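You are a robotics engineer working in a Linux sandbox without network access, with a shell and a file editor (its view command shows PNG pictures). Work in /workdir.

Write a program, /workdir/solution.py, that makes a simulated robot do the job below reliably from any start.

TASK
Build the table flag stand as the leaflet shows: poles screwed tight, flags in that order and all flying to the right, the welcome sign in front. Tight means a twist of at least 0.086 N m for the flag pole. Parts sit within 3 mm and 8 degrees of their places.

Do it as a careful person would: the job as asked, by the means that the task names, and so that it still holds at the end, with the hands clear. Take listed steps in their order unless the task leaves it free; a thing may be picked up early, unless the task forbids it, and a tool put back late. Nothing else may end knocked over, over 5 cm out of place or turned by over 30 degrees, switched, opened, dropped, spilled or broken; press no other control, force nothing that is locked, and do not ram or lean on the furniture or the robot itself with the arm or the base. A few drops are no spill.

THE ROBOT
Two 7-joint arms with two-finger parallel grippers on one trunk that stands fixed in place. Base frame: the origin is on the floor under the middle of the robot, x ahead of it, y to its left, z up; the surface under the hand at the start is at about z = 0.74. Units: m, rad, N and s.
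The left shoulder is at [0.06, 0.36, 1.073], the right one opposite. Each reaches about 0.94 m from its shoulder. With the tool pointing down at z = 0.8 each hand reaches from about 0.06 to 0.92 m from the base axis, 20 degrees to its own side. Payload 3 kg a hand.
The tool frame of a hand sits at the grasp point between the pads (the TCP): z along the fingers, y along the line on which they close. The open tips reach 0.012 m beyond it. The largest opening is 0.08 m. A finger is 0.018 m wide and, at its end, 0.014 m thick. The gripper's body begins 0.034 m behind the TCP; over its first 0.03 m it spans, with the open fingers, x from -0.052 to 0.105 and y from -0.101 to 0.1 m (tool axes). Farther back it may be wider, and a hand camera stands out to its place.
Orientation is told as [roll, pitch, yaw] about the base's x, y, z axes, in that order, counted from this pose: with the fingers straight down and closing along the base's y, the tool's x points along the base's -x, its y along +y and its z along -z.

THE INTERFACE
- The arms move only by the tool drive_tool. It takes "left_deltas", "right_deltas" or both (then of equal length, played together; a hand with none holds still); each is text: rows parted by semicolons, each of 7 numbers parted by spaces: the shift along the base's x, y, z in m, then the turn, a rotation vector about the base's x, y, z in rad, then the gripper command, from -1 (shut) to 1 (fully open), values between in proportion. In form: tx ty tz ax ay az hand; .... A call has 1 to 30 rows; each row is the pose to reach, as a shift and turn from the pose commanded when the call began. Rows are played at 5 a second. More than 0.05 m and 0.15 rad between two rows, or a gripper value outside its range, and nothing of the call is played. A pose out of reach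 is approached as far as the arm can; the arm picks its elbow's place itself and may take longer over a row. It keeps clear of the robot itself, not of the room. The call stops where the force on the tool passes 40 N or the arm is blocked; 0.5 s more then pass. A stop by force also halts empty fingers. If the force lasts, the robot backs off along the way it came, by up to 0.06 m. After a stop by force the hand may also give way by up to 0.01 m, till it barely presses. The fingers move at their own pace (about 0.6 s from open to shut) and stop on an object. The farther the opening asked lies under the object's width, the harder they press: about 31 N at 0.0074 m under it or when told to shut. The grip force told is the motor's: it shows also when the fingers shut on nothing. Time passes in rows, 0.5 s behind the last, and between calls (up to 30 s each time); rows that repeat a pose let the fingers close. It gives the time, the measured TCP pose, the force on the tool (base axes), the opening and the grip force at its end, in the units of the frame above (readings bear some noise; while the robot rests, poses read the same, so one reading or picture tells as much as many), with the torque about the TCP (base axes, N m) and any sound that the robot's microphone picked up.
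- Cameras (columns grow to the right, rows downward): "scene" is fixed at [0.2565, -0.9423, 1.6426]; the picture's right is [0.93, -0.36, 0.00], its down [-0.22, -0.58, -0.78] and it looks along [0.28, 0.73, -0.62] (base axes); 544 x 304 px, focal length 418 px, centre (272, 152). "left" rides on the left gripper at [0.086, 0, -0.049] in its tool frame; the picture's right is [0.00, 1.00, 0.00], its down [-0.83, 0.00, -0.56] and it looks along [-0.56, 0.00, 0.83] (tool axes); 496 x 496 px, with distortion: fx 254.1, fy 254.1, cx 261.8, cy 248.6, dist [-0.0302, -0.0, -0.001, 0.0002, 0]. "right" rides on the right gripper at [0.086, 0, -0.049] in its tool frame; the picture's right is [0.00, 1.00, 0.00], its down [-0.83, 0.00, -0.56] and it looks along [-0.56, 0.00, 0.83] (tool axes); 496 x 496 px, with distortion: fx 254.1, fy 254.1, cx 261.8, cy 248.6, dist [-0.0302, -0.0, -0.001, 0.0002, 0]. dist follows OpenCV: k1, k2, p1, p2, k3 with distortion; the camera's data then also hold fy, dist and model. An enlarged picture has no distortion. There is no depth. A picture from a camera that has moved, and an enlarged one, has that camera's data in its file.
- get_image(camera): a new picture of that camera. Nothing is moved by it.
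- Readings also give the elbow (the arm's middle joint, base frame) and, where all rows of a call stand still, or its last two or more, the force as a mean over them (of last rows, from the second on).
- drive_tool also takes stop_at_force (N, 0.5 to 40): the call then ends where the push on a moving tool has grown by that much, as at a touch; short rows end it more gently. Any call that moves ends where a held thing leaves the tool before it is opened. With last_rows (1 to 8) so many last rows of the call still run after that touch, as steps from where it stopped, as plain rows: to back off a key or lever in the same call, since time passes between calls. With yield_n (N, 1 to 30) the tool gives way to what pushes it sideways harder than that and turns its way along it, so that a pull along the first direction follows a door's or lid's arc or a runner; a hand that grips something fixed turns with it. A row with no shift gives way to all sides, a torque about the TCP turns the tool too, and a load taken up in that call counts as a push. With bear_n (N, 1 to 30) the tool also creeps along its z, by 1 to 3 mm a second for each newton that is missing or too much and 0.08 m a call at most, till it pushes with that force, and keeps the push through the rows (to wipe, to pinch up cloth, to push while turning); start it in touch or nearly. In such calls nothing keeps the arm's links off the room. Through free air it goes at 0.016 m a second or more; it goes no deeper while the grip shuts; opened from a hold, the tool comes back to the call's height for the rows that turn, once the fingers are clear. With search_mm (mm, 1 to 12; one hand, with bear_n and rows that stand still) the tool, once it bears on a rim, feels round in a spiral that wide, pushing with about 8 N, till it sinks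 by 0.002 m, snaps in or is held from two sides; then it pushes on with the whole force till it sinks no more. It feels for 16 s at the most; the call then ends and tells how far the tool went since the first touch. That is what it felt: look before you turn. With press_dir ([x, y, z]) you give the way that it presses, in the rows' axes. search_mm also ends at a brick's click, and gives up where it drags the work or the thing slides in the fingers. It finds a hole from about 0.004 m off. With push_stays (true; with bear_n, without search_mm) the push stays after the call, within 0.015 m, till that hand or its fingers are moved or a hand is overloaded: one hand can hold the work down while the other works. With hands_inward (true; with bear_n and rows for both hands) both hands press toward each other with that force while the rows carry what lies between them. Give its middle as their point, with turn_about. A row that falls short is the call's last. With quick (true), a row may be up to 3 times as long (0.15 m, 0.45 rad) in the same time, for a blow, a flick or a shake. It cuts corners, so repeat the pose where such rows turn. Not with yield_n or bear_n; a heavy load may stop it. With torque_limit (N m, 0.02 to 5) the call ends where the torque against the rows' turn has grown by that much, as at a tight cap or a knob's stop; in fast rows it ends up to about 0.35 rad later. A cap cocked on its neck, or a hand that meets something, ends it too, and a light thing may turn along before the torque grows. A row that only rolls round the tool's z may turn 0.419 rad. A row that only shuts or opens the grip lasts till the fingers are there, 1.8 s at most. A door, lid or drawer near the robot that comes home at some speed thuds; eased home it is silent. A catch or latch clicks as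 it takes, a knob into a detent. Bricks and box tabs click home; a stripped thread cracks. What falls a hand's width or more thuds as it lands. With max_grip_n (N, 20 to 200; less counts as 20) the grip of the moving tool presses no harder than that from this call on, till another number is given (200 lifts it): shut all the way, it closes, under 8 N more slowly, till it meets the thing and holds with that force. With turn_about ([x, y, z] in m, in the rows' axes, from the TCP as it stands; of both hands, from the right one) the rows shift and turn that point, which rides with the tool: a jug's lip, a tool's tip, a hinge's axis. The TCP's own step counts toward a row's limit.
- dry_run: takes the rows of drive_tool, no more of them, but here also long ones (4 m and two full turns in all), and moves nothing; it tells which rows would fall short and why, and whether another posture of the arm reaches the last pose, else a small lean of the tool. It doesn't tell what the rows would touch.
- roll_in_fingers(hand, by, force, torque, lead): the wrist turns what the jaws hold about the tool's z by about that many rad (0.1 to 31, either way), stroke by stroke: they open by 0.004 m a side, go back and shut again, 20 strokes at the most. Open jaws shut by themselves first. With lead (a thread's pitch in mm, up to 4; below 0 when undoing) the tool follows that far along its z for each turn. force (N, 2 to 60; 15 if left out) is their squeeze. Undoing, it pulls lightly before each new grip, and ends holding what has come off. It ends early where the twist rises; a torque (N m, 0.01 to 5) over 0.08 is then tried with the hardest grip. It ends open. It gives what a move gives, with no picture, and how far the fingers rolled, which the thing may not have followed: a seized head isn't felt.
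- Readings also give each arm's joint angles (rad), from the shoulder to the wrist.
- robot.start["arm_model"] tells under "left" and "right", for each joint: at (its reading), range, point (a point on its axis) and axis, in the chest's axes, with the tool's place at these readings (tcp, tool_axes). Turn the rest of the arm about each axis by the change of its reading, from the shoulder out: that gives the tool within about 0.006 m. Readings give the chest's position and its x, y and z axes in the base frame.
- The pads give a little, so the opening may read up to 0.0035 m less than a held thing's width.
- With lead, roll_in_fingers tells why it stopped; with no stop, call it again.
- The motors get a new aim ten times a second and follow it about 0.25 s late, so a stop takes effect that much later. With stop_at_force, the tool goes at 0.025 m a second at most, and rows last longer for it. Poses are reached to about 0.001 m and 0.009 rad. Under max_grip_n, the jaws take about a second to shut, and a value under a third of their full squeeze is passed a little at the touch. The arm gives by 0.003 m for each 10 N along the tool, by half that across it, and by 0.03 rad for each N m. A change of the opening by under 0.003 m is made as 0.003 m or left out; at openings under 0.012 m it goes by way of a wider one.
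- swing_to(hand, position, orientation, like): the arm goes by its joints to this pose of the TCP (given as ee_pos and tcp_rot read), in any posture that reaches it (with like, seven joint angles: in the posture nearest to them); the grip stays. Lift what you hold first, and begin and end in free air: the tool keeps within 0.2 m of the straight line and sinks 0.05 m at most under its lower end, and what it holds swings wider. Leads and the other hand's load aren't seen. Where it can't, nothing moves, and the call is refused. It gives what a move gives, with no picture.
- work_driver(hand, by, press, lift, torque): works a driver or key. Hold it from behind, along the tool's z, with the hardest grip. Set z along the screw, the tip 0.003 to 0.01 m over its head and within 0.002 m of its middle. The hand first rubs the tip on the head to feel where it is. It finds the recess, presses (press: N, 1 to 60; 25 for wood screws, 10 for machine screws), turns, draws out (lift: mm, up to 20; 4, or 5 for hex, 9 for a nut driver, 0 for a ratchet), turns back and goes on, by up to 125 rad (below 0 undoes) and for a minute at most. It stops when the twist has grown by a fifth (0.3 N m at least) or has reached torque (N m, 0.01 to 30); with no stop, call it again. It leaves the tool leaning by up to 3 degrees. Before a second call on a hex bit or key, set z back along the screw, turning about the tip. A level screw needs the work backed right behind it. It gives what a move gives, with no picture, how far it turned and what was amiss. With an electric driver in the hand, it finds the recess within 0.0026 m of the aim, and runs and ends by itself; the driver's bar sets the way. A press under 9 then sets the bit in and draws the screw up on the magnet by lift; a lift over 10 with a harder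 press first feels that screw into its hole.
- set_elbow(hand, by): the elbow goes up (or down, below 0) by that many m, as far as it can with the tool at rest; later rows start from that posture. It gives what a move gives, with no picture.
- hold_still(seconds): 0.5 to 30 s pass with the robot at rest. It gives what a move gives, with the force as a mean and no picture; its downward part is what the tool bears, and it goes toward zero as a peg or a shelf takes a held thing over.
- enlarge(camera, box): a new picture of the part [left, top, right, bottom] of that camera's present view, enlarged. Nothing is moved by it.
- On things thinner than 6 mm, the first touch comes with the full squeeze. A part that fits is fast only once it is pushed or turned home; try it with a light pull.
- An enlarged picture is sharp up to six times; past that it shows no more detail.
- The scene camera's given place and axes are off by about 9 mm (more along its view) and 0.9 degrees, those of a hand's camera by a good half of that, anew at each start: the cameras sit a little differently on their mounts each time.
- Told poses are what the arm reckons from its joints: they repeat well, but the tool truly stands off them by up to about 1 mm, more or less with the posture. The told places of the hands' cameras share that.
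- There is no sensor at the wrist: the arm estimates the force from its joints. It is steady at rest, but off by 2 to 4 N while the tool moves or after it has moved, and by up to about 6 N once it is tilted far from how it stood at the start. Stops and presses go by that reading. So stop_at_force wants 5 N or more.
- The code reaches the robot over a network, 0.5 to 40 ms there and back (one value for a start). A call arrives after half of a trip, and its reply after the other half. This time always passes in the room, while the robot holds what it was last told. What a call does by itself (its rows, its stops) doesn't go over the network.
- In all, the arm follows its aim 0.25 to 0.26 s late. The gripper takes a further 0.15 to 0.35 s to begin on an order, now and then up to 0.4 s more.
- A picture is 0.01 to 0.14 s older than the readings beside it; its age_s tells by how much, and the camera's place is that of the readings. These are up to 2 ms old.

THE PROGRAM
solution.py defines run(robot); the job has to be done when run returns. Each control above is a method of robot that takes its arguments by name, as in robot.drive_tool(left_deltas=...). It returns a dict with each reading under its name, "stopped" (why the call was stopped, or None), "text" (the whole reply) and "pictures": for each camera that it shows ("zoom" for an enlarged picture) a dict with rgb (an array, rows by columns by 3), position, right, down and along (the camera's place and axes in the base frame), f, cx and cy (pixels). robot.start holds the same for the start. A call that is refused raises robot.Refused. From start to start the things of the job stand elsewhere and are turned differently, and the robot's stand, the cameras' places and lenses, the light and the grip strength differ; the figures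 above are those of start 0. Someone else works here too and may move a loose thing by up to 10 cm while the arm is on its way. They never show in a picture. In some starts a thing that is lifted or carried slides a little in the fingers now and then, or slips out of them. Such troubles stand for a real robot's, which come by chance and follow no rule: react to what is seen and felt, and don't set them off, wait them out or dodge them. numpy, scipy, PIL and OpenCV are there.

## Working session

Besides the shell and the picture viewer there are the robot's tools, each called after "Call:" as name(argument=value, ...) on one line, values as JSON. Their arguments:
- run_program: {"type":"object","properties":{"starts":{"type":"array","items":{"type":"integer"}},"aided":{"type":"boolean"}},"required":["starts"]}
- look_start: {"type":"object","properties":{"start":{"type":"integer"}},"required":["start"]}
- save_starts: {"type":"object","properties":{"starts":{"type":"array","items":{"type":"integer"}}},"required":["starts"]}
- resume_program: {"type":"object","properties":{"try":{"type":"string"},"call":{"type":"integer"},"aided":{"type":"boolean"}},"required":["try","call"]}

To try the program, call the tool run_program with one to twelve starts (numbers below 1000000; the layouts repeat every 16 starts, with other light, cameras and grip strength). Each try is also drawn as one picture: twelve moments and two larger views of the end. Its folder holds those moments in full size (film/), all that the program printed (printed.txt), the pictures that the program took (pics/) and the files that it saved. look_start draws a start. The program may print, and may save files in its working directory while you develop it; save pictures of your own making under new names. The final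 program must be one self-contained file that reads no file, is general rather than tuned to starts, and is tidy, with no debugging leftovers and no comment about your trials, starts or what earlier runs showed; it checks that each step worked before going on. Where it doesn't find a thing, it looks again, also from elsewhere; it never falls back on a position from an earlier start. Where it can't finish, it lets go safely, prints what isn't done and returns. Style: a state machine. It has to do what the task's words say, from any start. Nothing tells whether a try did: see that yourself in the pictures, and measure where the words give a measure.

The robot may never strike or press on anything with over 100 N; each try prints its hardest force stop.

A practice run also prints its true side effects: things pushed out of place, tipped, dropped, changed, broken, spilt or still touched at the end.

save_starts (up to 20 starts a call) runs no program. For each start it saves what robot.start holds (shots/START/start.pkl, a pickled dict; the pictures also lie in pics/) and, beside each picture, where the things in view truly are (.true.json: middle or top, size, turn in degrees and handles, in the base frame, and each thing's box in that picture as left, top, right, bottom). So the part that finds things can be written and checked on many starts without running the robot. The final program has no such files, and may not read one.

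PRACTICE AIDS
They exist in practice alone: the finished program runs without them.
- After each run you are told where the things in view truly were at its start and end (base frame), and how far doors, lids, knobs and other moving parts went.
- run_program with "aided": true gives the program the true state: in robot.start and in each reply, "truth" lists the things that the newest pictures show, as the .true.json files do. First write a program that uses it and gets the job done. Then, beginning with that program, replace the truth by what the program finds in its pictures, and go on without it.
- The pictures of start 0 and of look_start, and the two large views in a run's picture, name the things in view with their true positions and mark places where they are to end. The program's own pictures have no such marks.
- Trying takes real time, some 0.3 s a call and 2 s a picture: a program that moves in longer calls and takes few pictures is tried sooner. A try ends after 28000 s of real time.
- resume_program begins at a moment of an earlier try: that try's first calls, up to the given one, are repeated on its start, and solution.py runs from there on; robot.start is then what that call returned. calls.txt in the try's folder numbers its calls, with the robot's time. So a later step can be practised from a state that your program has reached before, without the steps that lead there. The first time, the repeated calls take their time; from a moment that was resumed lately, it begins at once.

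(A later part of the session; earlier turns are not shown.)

```bash
cd /workdir; cat src/h_plan.py
```

```text
# ------------------------------------------------------------------ planning
# A grip is the pose of the tool in the frame of the part that it holds.

YAWS = np.radians(np.arange(0, 360, 15))
WIDE = {"rosette": 50 * MM, "pole": 26 * MM, "flag": 24 * MM, "finial": 32 * MM, "sign": 14 * MM}
CRUISE = TABLE + 0.26       # whatever is above this height passes over everything
SHUT_TIPS = skin([brick((-9, 9), (-14, 14), (-12, 12))], 2 * MM)
EASY = 2.0                  # an effort below this leaves room to spare


def grip_for(kind, yaw=0.0, pitch=0.0, along=0.0):
    tips = 12 * MM * math.cos(pitch) + 9 * MM * abs(math.sin(pitch))
    height = {"rosette": tips + 2 * MM, "pole": POLE_LENGTH - 16 * MM, "flag": FLAG_HEIGHT - 9 * MM,
              "finial": BALL_HEIGHT, "sign": SIGN_HEIGHT - 1 * MM}[kind]
    return Pose([along, 0, height], tool_frame(yaw, pitch))


def fitting_grips(kind):
    """The upright grips in which a part can be fitted."""
    return [grip_for(kind, yaw) for yaw in ((0,) if kind in ROUND else (0, math.pi))]


def fetching_grips(kind):
    """Grips that only serve to bring a part nearer: leaning ones, and those off the middle of a flat part."""
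    pitches = np.radians([0, 15, 25, 35, 45, -15, -25])
    if kind in ROUND:
        return [grip_for(kind, 0, pitch) for pitch in pitches]
    offsets = (0, 0.03, 0.05, 0.07) if kind == "flag" else (0, 0.02, 0.04, -0.02, -0.04)
    return [grip_for(kind, *way).raised(4 * MM) for way in itertools.product((0, math.pi), pitches, offsets)]


def holds(kind, pose, grip):
    """The poses in which the tool can hold a part that has this pose; a round part may be turned."""
    return [spun(pose, yaw) @ grip for yaw in (YAWS if kind in ROUND else (0,))]


def overhead(arm, pose, hang):
    """Where the tool cruises above a pose, with something that hangs this far below it."""
    return arm.pulled_in(Pose(at_height(pose.p, max(pose.p[2], CRUISE + hang)), pose.R))


def column(arm, pose, rise=0.05, hang=0.06):
    """Some of the poses on the way down to a pose, whose last part is plumb."""
    low = pose.raised(rise)
    way = overhead(arm, low, hang).p - low.p
    return [pose, pose.raised(rise / 2), low] + [low.shifted(share * way) for share in (0.2, 0.45, 0.7)]


def cheapest(rated, nothing=(math.inf, None)):
    return min(rated, key=lambda item: item[0], default=nothing)


def easiest(arm, poses, opening, points, rise=0.05):
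    """Of some poses of the tool, the one that is easiest to come down to, after its effort."""
    return cheapest((effort(arm, column(arm, pose, rise), opening, points), pose) for pose in poses if arm.slack(pose) > 0)


def withdrawn(pose, distance):
    """A leaning tool's pose, drawn back on the level."""
    return pose.shifted(-distance * unit(at_height(pose.R[:, 2], 0)))


def pushing(flag_pose, axes, gap):
    """The pose in which the tips of shut fingers stand this far behind the top of a flag's panel."""
    tips = SHUT_TIPS @ axes.T @ flag_pose.R
    height = -9 * MM - tips[:, 2].min()
    return Pose(flag_pose([0.06, gap - tips[tips[:, 2] + height < 2 * MM, 1].min(), FLAG_HEIGHT + height]), axes)


def backed(pose, distance):
    """A tool's pose, drawn back along its fingers."""
    return pose @ Pose([0, 0, -distance])


# The flags leave no room for an upright hand over the slot.  So the sign goes into the slot's mouth
# leaning to the front, and the finger that it then rests on raises it until it drops in.
SIGN_LEAN = math.radians(44)
LEANING_SIGN = Pose([0, 1.6 * MM, -1.5 * MM], turn([SIGN_LEAN, 0, 0]))


def righting(slot, grip):
    """The poses in which the front one of the open fingers raises the leaning sign."""
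    tip = np.array([0, -math.copysign(WIDE["sign"] / 2, grip.R[1, 1]), 12 * MM])
    poses = []
    for share in np.linspace(0, 1, 19):
        sign = slot @ Pose(LEANING_SIGN.p * (1, 1 - share, 1), turn([(1 - share) * SIGN_LEAN, 0, 0]))
        axes = slot.R @ turn([SIGN_LEAN + share * math.radians(9), 0, 0]) @ grip.R
        poses.append(Pose(sign([grip.p[0], -1.5 * MM, (23 + 5 * math.sqrt(share)) * MM]) - axes @ tip, axes))
    return poses


# How a part is to be taken.  It goes to its post, or only nearer if that is None;
# swing tells how far a flag has to be pushed round on its peg first.
Plan = collections.namedtuple("Plan", "cost arm thing grasp post swing", defaults=[None] * 4 + [0.0])
NO_PLAN = Plan(math.inf)


class Planner:
    def __init__(self, scene, arms):
        self.scene, self.arms = scene, arms

    def grasp(self, arm, thing, grip, points):
        """The easiest pose of the tool for taking a part, after its effort."""
        if thing.kind not in ROUND:
            points = np.r_[points, thing.points]
        return easiest(arm, holds(thing.kind, thing.pose, grip), WIDE[thing.kind], points)

    def delivery(self, arm, kind, grip, post, part=None):
        """The easiest pose of the tool with a part just over its seat, after its effort."""
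        if kind == "sign":
            points = self.scene.points_later(part)
            leaning, poses = self.scene.slot @ LEANING_SIGN @ grip, righting(self.scene.slot, grip)
            cost = max(effort(arm, [leaning] + column(arm, backed(leaning, 0.06)), 3 * MM, points),
                       effort(arm, poses[::6] + column(arm, backed(poses[-1], 0.06)), WIDE[kind], points))
            return cost / 3, leaning
        points = self.scene.points(part, *self.scene.on_post(post))
        poses = holds(kind, self.scene.seat(kind, post).raised(3 * MM), grip)
        return easiest(arm, poses, WIDE[kind], points, ENTRIES[kind] - SEATS[kind] + 20 * MM)

    def direct(self, things, post):
        """The best plan to take one of some like parts straight to a post."""
        plans, kind = [], things[0].kind
        for arm, grip in itertools.product(self.arms, fitting_grips(kind)):
            delivery = self.delivery(arm, kind, grip, post, things[0] if len(things) == 1 else None)[0]
            for thing in things if delivery < math.inf else ():
                cost, grasp = self.grasp(arm, thing, grip, self.scene.points(thing))
                # Parts far to the right go first, while there are posts that the right arm reaches.
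                first = 4 * (thing.pose.p[1] - min(other.pose.p[1] for other in things)) if kind != "pole" else 0.0
                plans.append(Plan(cost + delivery + min(first, 1.5), arm, thing, grasp, post))
        return cheapest(plans, NO_PLAN)

    def swings(self, thing):
        """The angles by which a flag in the rack can be swung toward the robot without striking anything."""
        rack = self.scene.find("rack")
        if thing.kind != "flag" or thing.pose.p[2] < RACK_TOP - 5 * MM:
            return []
        points = self.scene.points(thing, rack)
        points = points[np.linalg.norm(points - thing.pose.p, axis=1) < 0.13]
        free = []
        for swing in wrap(rack.pose.yaw - thing.pose.yaw - np.radians([20, 35, 50, 62, 74])):
            own = spun(thing.pose, swing).inverse()(points)
            if np.linalg.norm(own - np.clip(own, (0, 0, 0), (0.085, 0, FLAG_HEIGHT)), axis=1).min(initial=1) < 9 * MM:
                break
            free += [swing] if swing < -0.2 else []
        return free

    def fetch(self, things):
        """The best plan to bring one of some parts nearer."""
        plans = []
        for thing in things:
            points = self.scene.points(thing)
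            for swing in [0.0] + self.swings(thing):
                swung = Thing(thing.kind, spun(thing.pose, swing))
                for arm, grip in itertools.product(self.arms, fetching_grips(thing.kind)):
                    cost, grasp = self.grasp(arm, swung, grip, points)
                    plans.append(Plan(cost + 15 * abs(grip.p[0]) + 0.7 * bool(swing), arm, thing, grasp, None, swing))
        return cheapest(plans, NO_PLAN)

    def next_move(self, things, post):
        """A plan that brings one of the parts to a post, or else nearer to it."""
        plan = self.direct(things, post)
        if plan.cost > 2 * EASY:
            fetch = self.fetch([thing for thing in things if not thing.fetched])
            if fetch.cost + 1.0 < plan.cost:
                return fetch
        if plan.cost == math.inf:
            raise Trouble(f"no arm can bring a {things[0].kind} to its post")
        return plan

    def hemmed_in(self):
        """The parts that the erected poles and their flags would keep the arms from."""
        def blocked(thing):
            grips = fitting_grips("finial") if thing.kind == "finial" else fetching_grips("sign")
            points = self.scene.points_later(thing)
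            return all(self.grasp(arm, thing, grip, points)[0] > EASY for arm in self.arms for grip in grips)

        return [thing for thing in self.scene.loose("finial", "sign") if not thing.fetched and blocked(thing)]

    def free_spots(self, thing):
        """Places on the bare table between the arms, the best first."""
        points = np.concatenate([self.scene.points(thing), self.scene.points_later(thing)])[:, :2]
        spots = [np.array([x, y, TABLE]) for x in np.arange(0.35, 0.72, 0.03) for y in np.arange(-0.3, 0.40, 0.03)]
        rooms = [np.linalg.norm(points - spot[:2], axis=1).min() for spot in spots]
        order = np.argsort([abs(spot[1]) + 0.5 * abs(spot[0] - 0.42) - 3 * min(room, 0.08) for spot, room in zip(spots, rooms)])
        return [spots[k] for k in order if rooms[k] > 0.04]

    def put_down(self, arm, thing, grip, post):
        """The pose in which a held part is best left on the table, to go on from there with ease."""
        kind, now = thing.kind, self.scene.points(thing)
        then = self.scene.points_later(thing) if kind in ("finial", "sign") else now
        takers = [(taker, taking) for taker in self.arms for taking in fitting_grips(kind)]
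        if kind not in ROUND:
            takers = [way for way in takers if self.delivery(way[0], kind, way[1], post, thing)[0] < 1.5 * EASY]
        best = math.inf, None
        for spot in self.free_spots(thing)[:60]:
            poses = [spun(Pose(spot), yaw) for yaw in YAWS]
            rated = [(easiest(arm, [pose @ grip], WIDE[kind], now)[0], pose) for pose in poses]
            for cost, pose in sorted(rated, key=lambda item: item[0])[:1 if kind in ROUND else 8]:
                there = Thing(kind, pose)
                if cost < best[0] and KDTree(now).query(there.points)[0].min() > 0.02 and there.points[:, 0].min() > 0.325:
                    onward = [self.grasp(taker, there, taking, then)[0] for taker, taking in takers]
                    best = cheapest([best, (max(cost - 0.5, (max if kind in ROUND else min)(onward, default=9)), pose)])
            if best[0] < EASY:
                break
        if best[1] is None:
            raise Trouble(f"there is no room to put a {kind} down")
        return best[1]

    def swing_stroke(self, flag, swing):
        """The arm that pushes a flag round on its peg, and its poses; the tool may straighten as it comes nearer."""
        points, rated = self.scene.points(flag), []
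        for arm, yaw, pitch in itertools.product(self.arms, YAWS, np.radians([0, 15, 25, 35, -15, -22, -28, -35])):
            start = pushing(flag.pose, tool_frame(yaw, pitch), 5 * MM)
            cost = easiest(arm, [start], 0.0, np.r_[points, flag.points])[0]
            for straightening in (0.0, 0.5) if cost < math.inf else ():
                poses = [pushing(spun(flag.pose, share * swing), tool_frame(yaw, pitch * (1 - share * straightening)), 0.0)
                         for share in np.linspace(0, 1, 13)]
                rated.append((cost + effort(arm, poses[4:12:4] + column(arm, poses[-1]), 0.0, points), arm, [start] + poses))
        cost, arm, poses = cheapest(rated, (math.inf, None, None))
        if cost == math.inf:
            raise Trouble("no arm can swing a flag round")
        return arm, poses

    def viewpoint(self, part):
        """An arm, and a pose from which it can look at a mounted part."""
        points, rated = self.scene.points(), []
        for arm, grip in itertools.product(self.arms, fitting_grips(part.kind)):
            if part.kind == "sign":
                poses = [backed(self.scene.slot @ LEANING_SIGN @ grip, 0.06)]
            else:
                poses = holds(part.kind, self.scene.seat(part.kind, part.post).raised(0.065), grip)
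            rated.append((*easiest(arm, poses, WIDE[part.kind], points, 0.0), arm))
        cost, pose, arm = cheapest(rated)
        if cost == math.inf:
            raise Trouble(f"no arm can look at the {part.kind}")
        return arm, pose

    def regrasp(self, part):
        """An arm, and the pose in which it can take hold of a mounted part; a flag is taken by its panel."""
        points, seat, rated = self.scene.points(*self.scene.on_post(part.post)), self.scene.seat(part.kind, part.post), []
        for arm, grip in itertools.product(self.arms, fitting_grips(part.kind)):
            if part.kind == "flag":
                grip = grip.shifted([0.05, 0, 11 * MM])
                cost = effort(arm, column(arm, part.pose @ grip) + [seat @ grip], WIDE["flag"], self.scene.points(part))
                rated.append((cost, part.pose @ grip, arm))
            else:
                rated.append((*self.grasp(arm, part, grip, points), arm))
        cost, pose, arm = cheapest(rated)
        if cost == math.inf:
            raise Trouble(f"no arm can take hold of the {part.kind}")
        return arm, pose

    def wrench_strokes(self, pole):
        """Arms and their tightening strokes, the easiest first; the tool leans far enough for its body to pass the pole's tip."""
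        point, points = pole.pose.p + (SHOULDER_HEIGHT - 12 * MM) * UP, self.scene.points(pole)
        rated = []
        for arm, side in itertools.product(self.arms, np.radians(np.arange(-90, 121, 15))):
            stroke = [Pose(point, tool_frame(arm.azimuth(point) + side - angle, -1.1)) for angle in np.arange(0, 0.41, 0.05)]
            cost = effort(arm, stroke[::4] + column(arm, withdrawn(stroke[0], 0.06)), 30 * MM, points)
            rated.append((cost + 0.3 * abs(side - 0.2) + 0.5 * min(flat_distance(arm.pose.p, point), 0.3), arm, stroke))
        return [(arm, stroke) for cost, arm, stroke in sorted(rated, key=lambda item: item[0]) if cost < math.inf]
```

```bash
cd /workdir; cat src/j_work.py
```

```text
# ------------------------------------------------------------------ skills

# How far a part may shift (mm) and turn (mrad) in the fingers: across the pads, through them, and along its own z.
PLAY = {"rosette": (2, 0.3, 2, 5, 30, 0), "pole": (0.6, 0.3, 3, 5, 30, 0), "flag": (0.5, 0.3, 3, 5, 80, 40),
        "finial": (0.3, 0.3, 3, 15, 15, 0), "sign": (1, 0.5, 3, 10, 30, 3)}


class Worker:
    """The motions and measurements that the job is made of."""

    def __init__(self, robot):
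        self.robot = robot
        self.arms = [Arm(robot, name) for name in HANDS]
        self.scene = Scene()
        self.planner = Planner(self.scene, self.arms)
        self.aim = None     # the arm that was sent somewhere last, and the pose
        self.load = None    # the part that is held
        self.holder = None  # the arm that holds it
        self.grip = None
        self.origin = None  # the pose that it was taken from

    @property
    def load_pose(self):
        return self.holder.pose @ self.grip.inverse()

    # -------- getting about

    def hang(self, arm):
        """How far below the tool's point the hand and its load can reach."""
        if arm is not self.holder:
            return 0.06
        return max(0.06, np.linalg.norm(SKINS[self.load.kind] - self.grip.p, axis=1).max())

    def make_way(self, arm):
        for other in self.arms:
            if other is not arm:
                self.park(other)

    def travel(self, arm, goal):
        """Goes straight to a pose that is near and has room on the way, else over everything."""
        self.make_way(arm)
        self.aim = arm, goal
        poses = arm.line(arm.pose, goal, Arm.NEAR)
        if (arm is self.holder or flat_distance(arm.pose.p, goal.p) > 0.15
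                or effort(arm, poses, arm.asked, self.scene.points()) > EASY):
            poses = self.swing_over(arm, goal)
        arm.follow(poses + [goal])

    def swing_over(self, arm, goal):
        """Rises and swings over everything until it stands above a pose.  Returns the way down to it."""
        first, last = (overhead(arm, pose, self.hang(arm)) for pose in (arm.pose, goal))
        stop = arm.play(arm.line(arm.pose, first, 0.025) + arm.line(first, arm.upright(first), Arm.TRAVEL))
        if arm.pose.p[2] < first.p[2] - 0.02:
            raise Trouble(f"the {arm.name} arm could not rise ({stop})")
        arm.swing_to(arm.upright(last))
        return arm.line(arm.pose, last, Arm.TRAVEL) + arm.line(last, goal, 0.025)

    def aloft(self, arm, x, y, yaw=0.0):
        """Goes to a pose high over the table, unless it is there."""
        goal = arm.upright(overhead(arm, Pose([x, y, 1.12], tool_frame(yaw)), self.hang(arm)))
        if np.linalg.norm(arm.pose.p - goal.p) > 0.01:
            self.swing_over(arm, goal)

    def park(self, arm):
        wall = self.scene.wall[0, 1] if len(self.scene.wall) else 0.56
        self.aloft(arm, 0.36, min(0.6 * arm.side, wall - 0.16))

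    def back_off(self, arm):
        """Takes the hand a little way out of whatever it was doing."""
        if arm.pose.p[2] < CRUISE + self.hang(arm) - 0.01:
            if arm.holds() and not arm.loaded:
                arm.jaws(arm.opening + 16 * MM)
            away = backed(arm.pose, 0.06) if arm.pose.lean > 0.7 else arm.pose.raised(0.09)
            arm.play(arm.line(arm.pose, away, 8 * MM))

    # -------- measuring

    def screens(self, view, thing):
        """The pieces of other things that may hide a thing, or be taken for it."""
        def distance(other):
            return np.linalg.norm(other.points.mean(0) - view.eye.p)

        return [piece for other in self.scene.things if other is not thing and other.kind not in FIXTURES
                and (other.golden and thing.golden or distance(other) < distance(thing)) for piece in other.pieces]

    def measure(self, view, thing, spread, reach, screens=None, guesses=None, pivot=(0, 0, 0), shape=None):
        """A thing's pose in a picture, from the best of some guesses; Trouble if it isn't there."""
        screens = self.screens(view, thing) if screens is None else screens
        fits = [fit([view], shape or thing.shape, guess, thing.feature, spread, reach, screens, pivot)
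                for guess in guesses or [thing.pose]]
        pose, quality = max(fits, key=lambda found: found[1])
        thing.doubts = 0 if quality >= 0.5 else thing.doubts + 1
        if thing.doubts:
            raise Trouble(f"a {thing.kind} is not where it was expected")
        return pose

    def sight(self, arm, thing, reach):
        """Measures a standing thing from where the hand is."""
        points = thing.points
        view = arm.look(points[points[:, 2] > points[:, 2].max() - 0.06], reach + (3 if thing.kind in ROUND else 12) * MM)
        spread = {"flag": (8, 8, 0.3, 3, 3, 100), "sign": (8, 8, 0.3, 3, 0, 20),
                  "pole": (5, 5, 0.3, 8, 8, 0)}.get(thing.kind, (8, 8, 0.2, 0, 0, 0))
        if thing.post is not None:      # its place is known, but it may sit too high
            spread = (1.5, 1.5, 3) + spread[3:]
        turns = {"flag": (0.0, -0.15, 0.15), "sign": np.arange(-4, 5) * 0.025}.get(thing.kind, (0.0,))
        shape = SIGN_EDGE if thing.kind == "sign" else thing.shape
        thing.pose = self.measure(view, thing, spread, reach, guesses=[spun(thing.pose, angle) for angle in turns], shape=shape)

    def sight_post(self, view, target):
        """Measures where a post stands, by its flag if it has one and then by its topmost part."""
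        scene, post = self.scene, target.post
        flag = scene.find("flag", post)
        screens = [piece for other in scene.things if other.post != post and other.golden or other is self.load
                   for piece in other.pieces]
        if flag:
            found = self.measure(view, flag, (6, 6, 0.2, 0, 0, 60), 8 * MM, screens)
            scene.shift_post(post, found.p - flag.pose.p)
            flag.pose = found
            screens += flag.pieces
        tip = POLE_LENGTH * UP if target.kind == "pole" else np.zeros(3)
        lean = 3 if target.kind == "pole" else 0
        found = self.measure(view, target, (6, 6, 0.05, lean, lean, 0), (2 if flag else 8) * MM, screens, pivot=tip)
        scene.shift_post(post, found(tip) - target.pose(tip))

    def check_load(self, views):
        """Measures how the held part sits in the fingers; it may slide down and turn between the pads."""
        tool, part = views[0].tool, self.load
        part.pose = tool @ self.grip.inverse()
        axis = part.pose.R[:, 2]
        across = unit(np.cross(tool.R[:, 1], axis))
        frame = Pose(tool.p, np.c_[across, np.cross(axis, across), axis])
        own, screens = frame.inverse() @ part.pose, self.screens(views[0], part)
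        shape, turns = [own(piece) for piece in part.shape], [(0, 0)]
        if part.kind == "flag":
            droop = np.sign(shape[1][:, 0].mean())
            turns = list(itertools.product((0, 0.15 * droop, 0.3 * droop), (0, -0.06, 0.06)))
        fits = []
        for slide, (pitch, yaw) in itertools.product((0, 6 * MM, 12 * MM), turns):
            guess = frame.nudged([0, 0, -slide, 0, pitch, yaw])
            ball = [guess(shape[1])] if part.kind == "finial" else []       # it mirrors the hand, and so has no clear outline
            pose, quality = fit(views, shape[:1] if ball else shape, guess, part.feature, PLAY[part.kind], 6 * MM, screens + ball)
            fits.append((quality - 0.1 * bool(fits), pose))
            if fits[-1][0] > 0.85:
                break
        quality, pose = max(fits, key=lambda found: found[0])
        if quality < 0.5:
            raise Trouble(f"the {part.kind} has shifted in the fingers")
        part.pose = pose @ own
        self.grip = part.pose.inverse() @ tool

    def check_seat(self, arm, part):
        """Measures a mounted part from where the hand is.  Returns how far it is too high, and turned."""
        seat = self.scene.seat(part.kind, part.post)
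        if part.kind == "sign":
            view, shape, screens = self.sight_slot(arm, part), SIGN_IN_SLOT, []
            part.pose, spread = self.scene.seat(part.kind, part.post), (1, 0.4, 3, 80, 20, 3)
        else:
            view, shape, screens = arm.look(np.r_[part.points, seat(SKINS[part.kind])], 8 * MM), part.shape, None
            spread = (0.4, 0.4, 3, 0, 0, 80 * (part.kind == "flag"))
        places = [part.pose] + [Pose(seat.p, part.pose.R)] * int(part.pose.p[2] > seat.p[2] + 4 * MM)
        guesses = [spun(pose, angle) for pose in places for angle in ((0, -0.15, 0.15) if part.kind == "flag" else (0,))]
        part.pose = self.measure(view, part, spread, 6 * MM, screens, guesses, shape=shape)
        return part.pose.p[2] - seat.p[2], 0.0 if part.kind in ROUND else wrap(part.pose.yaw - seat.yaw)

    def look_at_load(self):
        points = self.load_pose(SKINS[self.load.kind])
        return self.holder.look(np.r_[points, points - 10 * MM * UP], 10 * MM)

    def vantage(self, arm, poses, target):
        """Of some poses of the tool, a free one from which the target and the load show against a plain background."""
        tip = target.points[target.points[:, 2].argmax()]
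        golden = np.concatenate([thing.points for thing in self.scene.things
                                 if thing.golden and thing is not self.load and thing.post != target.post])
        points = self.scene.points(self.load)

        def cost(pose):
            eye = (pose @ MOUNT).p
            rays = (golden - eye) / np.linalg.norm(golden - eye, axis=1, keepdims=True)
            apart = [np.linalg.norm(rays - unit(point - eye), axis=1).min() for point in (tip, (pose @ self.grip.inverse()).p)]
            return effort(arm, [pose], arm.asked, points) + 3 * math.exp(-apart[0] / 0.04) + 2 * math.exp(-apart[1] / 0.06)

        return min(poses, key=cost)

    # -------- taking and leaving

    def come_down(self, arm, goal, height):
        """Comes to a pose from straight above, ready to stop at a touch."""
        arm.move(goal.raised(height))
        for force in (9, 12):
            if not arm.feel(goal.p - arm.pose.p, Arm.GENTLE, force):
                return arm.settle(goal, 0.6 * MM)
        raise Trouble("the fingers met something on their way down")

    def grasp(self, arm, thing, grasp):
        """Looks at a part from close by and shuts the fingers on it."""
        grip, expected = thing.pose.inverse() @ grasp, thing.pose
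        arm.asked = WIDE[thing.kind]
        self.travel(arm, arm.pulled_in(grasp.raised(0.055)))
        self.sight(arm, thing, 14 * MM)
        if thing.kind == "pole":
            tip = POLE_LENGTH * UP
            thing.pose = Pose(thing.pose(tip) - tip, expected.R)
        grasp = Pose(thing.pose.p, yawed(thing.pose.yaw)) @ grip
        self.come_down(arm, grasp, thing.points[:, 2].max() - grasp.p[2] + 20 * MM)
        arm.jaws(0.0)
        if not arm.holds():
            thing.doubts += 1
            raise Trouble(f"the fingers missed the {thing.kind}")
        self.grip = grip @ Pose(grasp.inverse()(arm.pose.p) * (1, 0, 1))     # the pads centre the part
        self.load, self.holder, self.origin, arm.loaded = thing, arm, thing.pose, True

    def take(self, arm, thing, grasp):
        self.grasp(arm, thing, grasp)
        arm.move(arm.pose.raised({"flag": 0.05, "pole": 0.04, "sign": 0.02}.get(thing.kind, 0.03)), 8 * MM)
        if thing.kind != "sign":
            self.check_load([self.look_at_load()])

    def unload(self, pose, post=None):
        """Notes that the held part now rests at a pose, on the table or on a post."""
        self.load.pose, self.load.post, self.holder.loaded = pose, post, False
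        self.load = self.holder = self.grip = None

    def check_hold(self, post):
        """Notes where the part has gone if the fingers have lost it: back to its place, onto its post, or astray."""
        arm, part = self.holder, self.load
        arm.loaded = False
        arm.jaws(0.0)
        arm.loaded = arm.holds()
        if not arm.loaded:
            fall, seat = self.load_pose, self.scene.seat(part.kind, post)
            if flat_distance(fall.p, seat.p) < 4 * MM:
                self.unload(seat, post)
            else:
                self.unload(self.origin)
                part.doubts = int(flat_distance(fall.p, self.origin.p) > 4 * MM)

    def lower(self, level, step):
        """Lowers the held part until its foot is at a level, or rests on something.  Returns what is missing."""
        for force in (8, 11):
            way = self.load_pose.p[2] - level
            if way > 0.8 * MM:
                self.holder.feel(-way * UP, step, force)
        return self.load_pose.p[2] - level

    def put_down(self, post):
        """Stands the held part on the table, where it can be taken again for its post."""
        arm, part = self.holder, self.load
        pose = self.planner.put_down(arm, part, self.grip, post)
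        self.travel(arm, pose.raised(0.035) @ self.grip)
        if part.kind != "sign":
            self.check_load([self.look_at_load()])
        arm.move(pose.raised(0.02) @ self.grip, 8 * MM)
        if self.lower(TABLE + 5 * MM, 2 * MM) < 2 * MM:
            self.lower(TABLE + 0.1 * MM, Arm.CREEP)
        self.unload(Pose(at_height(self.load_pose.p, TABLE), yawed(self.load_pose.yaw)))
        part.fetched = True
        for _ in range(0 if part.kind in ROUND else 2):     # a plate on its edge falls over if it is let go at once
            arm.jaws(arm.opening + 3.3 * MM)
        arm.jaws(WIDE[part.kind])
        arm.move(arm.pose.raised(0.055), 10 * MM)
        self.sight(arm, part, 8 * MM)

    def swing(self, flag, angle):
        """Pushes a flag round on its peg, until its panel is within reach."""
        goal = flag.pose.yaw + angle
        arm, poses = self.planner.swing_stroke(flag, angle)
        arm.asked = 0.0
        self.travel(arm, arm.pulled_in(poses[0].raised(0.055)))
        expected = flag.pose
        self.sight(arm, flag, 14 * MM)
        mend = Pose(flag.pose.p, yawed(flag.pose.yaw)) @ expected.inverse()
        poses = [Pose(mend(pose.p), pose.R) for pose in poses]
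        self.come_down(arm, poses[0], 18 * MM)
        arm.follow(poses, stop_at_force=14)
        flag.pose = Pose(flag.pose.p, yawed(goal))
        off = 4 * MM * flag.pose.R[:, 1]
        arm.follow([arm.pose.shifted(off)] + arm.line(arm.pose.shifted(off), arm.pose.shifted(off + 0.055 * UP), Arm.NEAR))
        self.sight(arm, flag, 8 * MM)

    # -------- fitting

    def line_up(self, post):
        """Brings the held part just over its post, by a picture that shows both.  Returns the pose of its seat."""
        arm, part, scene = self.holder, self.load, self.scene
        kind = part.kind
        cost, seated = self.planner.delivery(arm, kind, self.grip, post, part)
        if cost == math.inf:
            raise Trouble(f"the {kind} can't be brought to its post")
        axes = yawed((seated @ self.grip.inverse()).yaw)
        entry = ENTRIES[kind] - SEATS[kind]
        target = scene.find({"rosette": "stud", "pole": "rosette"}.get(kind, "pole"), post)
        over = Pose(scene.seat(kind, post).p, axes).raised(entry + 20 * MM) @ self.grip
        self.travel(arm, self.vantage(arm, [over @ Pose([0, y, 0]) for y in (-0.02, 0.02, -0.03, 0.03, -0.04, 0.04)], target))

        part.pose = self.load_pose
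        own = SKINS[kind]
        foot = part.pose(own[(own[:, 2] < 0.06) & (np.linalg.norm(own[:, :2], axis=1) < 0.02)])
        top = target.points[target.points[:, 2] > target.points[:, 2].max() - 0.025]
        view = arm.look(np.r_[foot, top], 9 * MM)
        self.check_load([view] if kind == "rosette" else [view, self.look_at_load()])
        self.sight_post(view, target)
        seat = Pose(scene.seat(kind, post).p, axes)
        if kind == "pole":
            over = view.tool.shifted(seat.raised(entry).p - part.pose.p)
        else:
            over = seat.raised(entry) @ self.grip
        high, low = over.raised(15 * MM), over.raised(2 * MM)
        arm.follow(arm.line(arm.pose, high, Arm.NEAR) + arm.line(high, low, 7 * MM))
        arm.settle(low, point=self.grip.inverse().p)
        return seat

    def thread_on(self, post):
        """Gets the held part's hole onto its post.  Returns the pose of its seat."""
        arm, kind = self.holder, self.load.kind
        inside = BASE_TOP + ENTRIES[kind] - 4 * MM
        for attempt in range(3):
            seat = self.line_up(post)
            arm.feel(-8 * MM * UP)
            if self.load_pose.p[2] > inside:
                arm.play([arm.pose] * 6, bear_n=5, **({"search_mm": 3} if attempt else {}))
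            if self.load_pose.p[2] < inside:
                return seat
            arm.move(arm.pose.raised(20 * MM))
        raise Trouble(f"the {kind} does not go onto its post")

    def drive_home(self, seat, post):
        """Brings the held part, which is on its post, down to its seat and leaves it there."""
        arm, part = self.holder, self.load
        if part.kind == "finial":
            arm.play([arm.pose] * 10, bear_n=20)
        elif part.kind != "pole":
            missing = self.lower(seat.p[2] + 0.5 * MM, Arm.GENTLE)
            if missing > ENTRIES[part.kind] - SEATS[part.kind] - 9 * MM:
                raise Trouble(f"the {part.kind} sticks on its post")
            if missing > 4 * MM:    # it is jammed in the fingers; once let go it lines up with its post
                seat = seat.raised(missing)
        self.unload(seat, post)
        if part.kind == "pole":
            self.spin(arm, part)
        arm.jaws(WIDE[part.kind])
        arm.move(arm.pose.raised(0.05), 10 * MM)

    def spin(self, arm, pole):
        """Spins a pole down its thread by its tip, until the twist rises."""
        for _ in range(4):
            stop = arm.call(self.robot.roll_in_fingers, hand=arm.name, by=31, force=30, torque=0.1, lead=1.0)
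            arm.asked = arm.opening
            pole.spun += arm.reply.get("fingers rolled", 0.0)
            if stop and "twist" not in stop:
                raise Trouble(f"the pole could not be spun ({stop})")
            if pole.spun > (0.5 if stop else 1.4) * THREAD_TURN:     # weak fingers slip on the tip before the twist rises
                return
            if stop:    # the thread has caught too soon
                arm.call(self.robot.roll_in_fingers, hand=arm.name, by=-pole.spun - 1, force=30, lead=-1.0)
                pole.spun = 0.0
        raise Trouble("the pole does not run down its thread")

    def reseat(self, arm, part, grasp):
        """Takes hold of a part that sits badly on its post, turns it the right way and drives it home."""
        post = part.post
        self.grasp(arm, part, grasp)
        seat, pose = self.scene.seat(part.kind, post), self.load_pose
        angle = wrap(seat.yaw - pose.yaw) if part.kind == "flag" else 0.0
        arm.follow([spun(pose, share * angle) @ self.grip for share in np.linspace(0, 1, 2 + int(abs(angle) / 0.08))])
        self.drive_home(seat, post)

    def sight_slot(self, arm, sign):
        """A picture of the sign and of the slot, whose place is measured by the nearest rosette."""
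        scene = self.scene
        rosette = min((scene.find("rosette", post) for post in (1, 2)), key=lambda it: flat_distance(it.pose.p, (arm.pose @ MOUNT).p))
        view = arm.look(np.r_[sign.points, rosette.points], 8 * MM)
        shift = self.measure(view, rosette, (3, 3, 0.3, 0, 0, 0), 5 * MM, scene.find("pole", rosette.post).pieces).p - rosette.pose.p
        for post in POSTS:
            scene.shift_post(post, shift)
        return view

    def slot_in(self, post):
        """Sets the held sign's foot into the slot's mouth, and raises the sign until it drops in."""
        arm, sign, scene = self.holder, self.load, self.scene
        self.travel(arm, backed(scene.slot @ LEANING_SIGN @ self.grip, 0.06))
        arm.move(backed(arm.pose, -0.045), 8 * MM)
        for attempt in range(5):
            sign.pose = self.load_pose
            view = self.sight_slot(arm, sign)
            sign.pose = self.measure(view, sign, (5, 0.5, 0.3, 10, 3, 3), 6 * MM, [], pivot=self.grip.p)
            self.grip = sign.pose.inverse() @ view.tool
            mouth = scene.slot @ LEANING_SIGN
            if attempt and np.all(np.abs(mouth.inverse()(sign.pose.p)) < (0.9 * MM, 1.3 * MM, 2 * MM)):
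                break
            ready = backed(mouth @ self.grip, 5 * MM)
            arm.move(backed(arm.pose, 5 * MM * bool(attempt)))
            arm.move(ready, 5 * MM)
            arm.settle(ready)
            arm.feel(5.7 * MM * ready.R[:, 2], force=8)
        else:
            raise Trouble("the sign does not find the slot")
        poses = righting(scene.slot, self.grip)
        self.unload(scene.seat("sign", post), post)
        arm.jaws(WIDE["sign"])
        arm.follow(arm.line(arm.pose, poses[0], 2 * MM) + poses + poses[-1:] * 4, stop_at_force=15)
        arm.move(backed(arm.pose, 0.06), 8 * MM)

    def wrench(self, pole):
        """Tightens a pole by its thick shaft, where the fingers have twice the lever, until they slip."""
        for arm, stroke in self.planner.wrench_strokes(pole):
            arm.asked, outside = 30 * MM, withdrawn(stroke[0], 0.06)
            self.make_way(arm)
            way = self.swing_over(arm, outside)
            if arm.can_follow(way + arm.line(outside, stroke[0], Arm.NEAR) + stroke):
                break
        else:
            raise Trouble("there is no room to tighten a pole")
        self.aim = arm, outside
        arm.follow(way + [outside])
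        self.measure(arm.look(pole.points, 8 * MM), pole, (3, 3, 3, 3, 3, 0), 6 * MM, [])
        for _ in range(2):
            arm.move(stroke[0], 10 * MM)
            arm.settle(stroke[0], 0.6 * MM)
            arm.jaws(0.0)
            if not 8 * MM < arm.opening < 14 * MM:
                raise Trouble("the fingers missed the pole's shaft")
            stop = arm.play([Pose(arm.pose.p, pose.R @ stroke[0].R.T @ arm.pose.R) for pose in stroke])
            arm.jaws(30 * MM)
            if stop:
                raise Trouble(f"the tightening stroke was cut short ({stop})")
        arm.move(stroke[0], 10 * MM)
        arm.move(outside)
```

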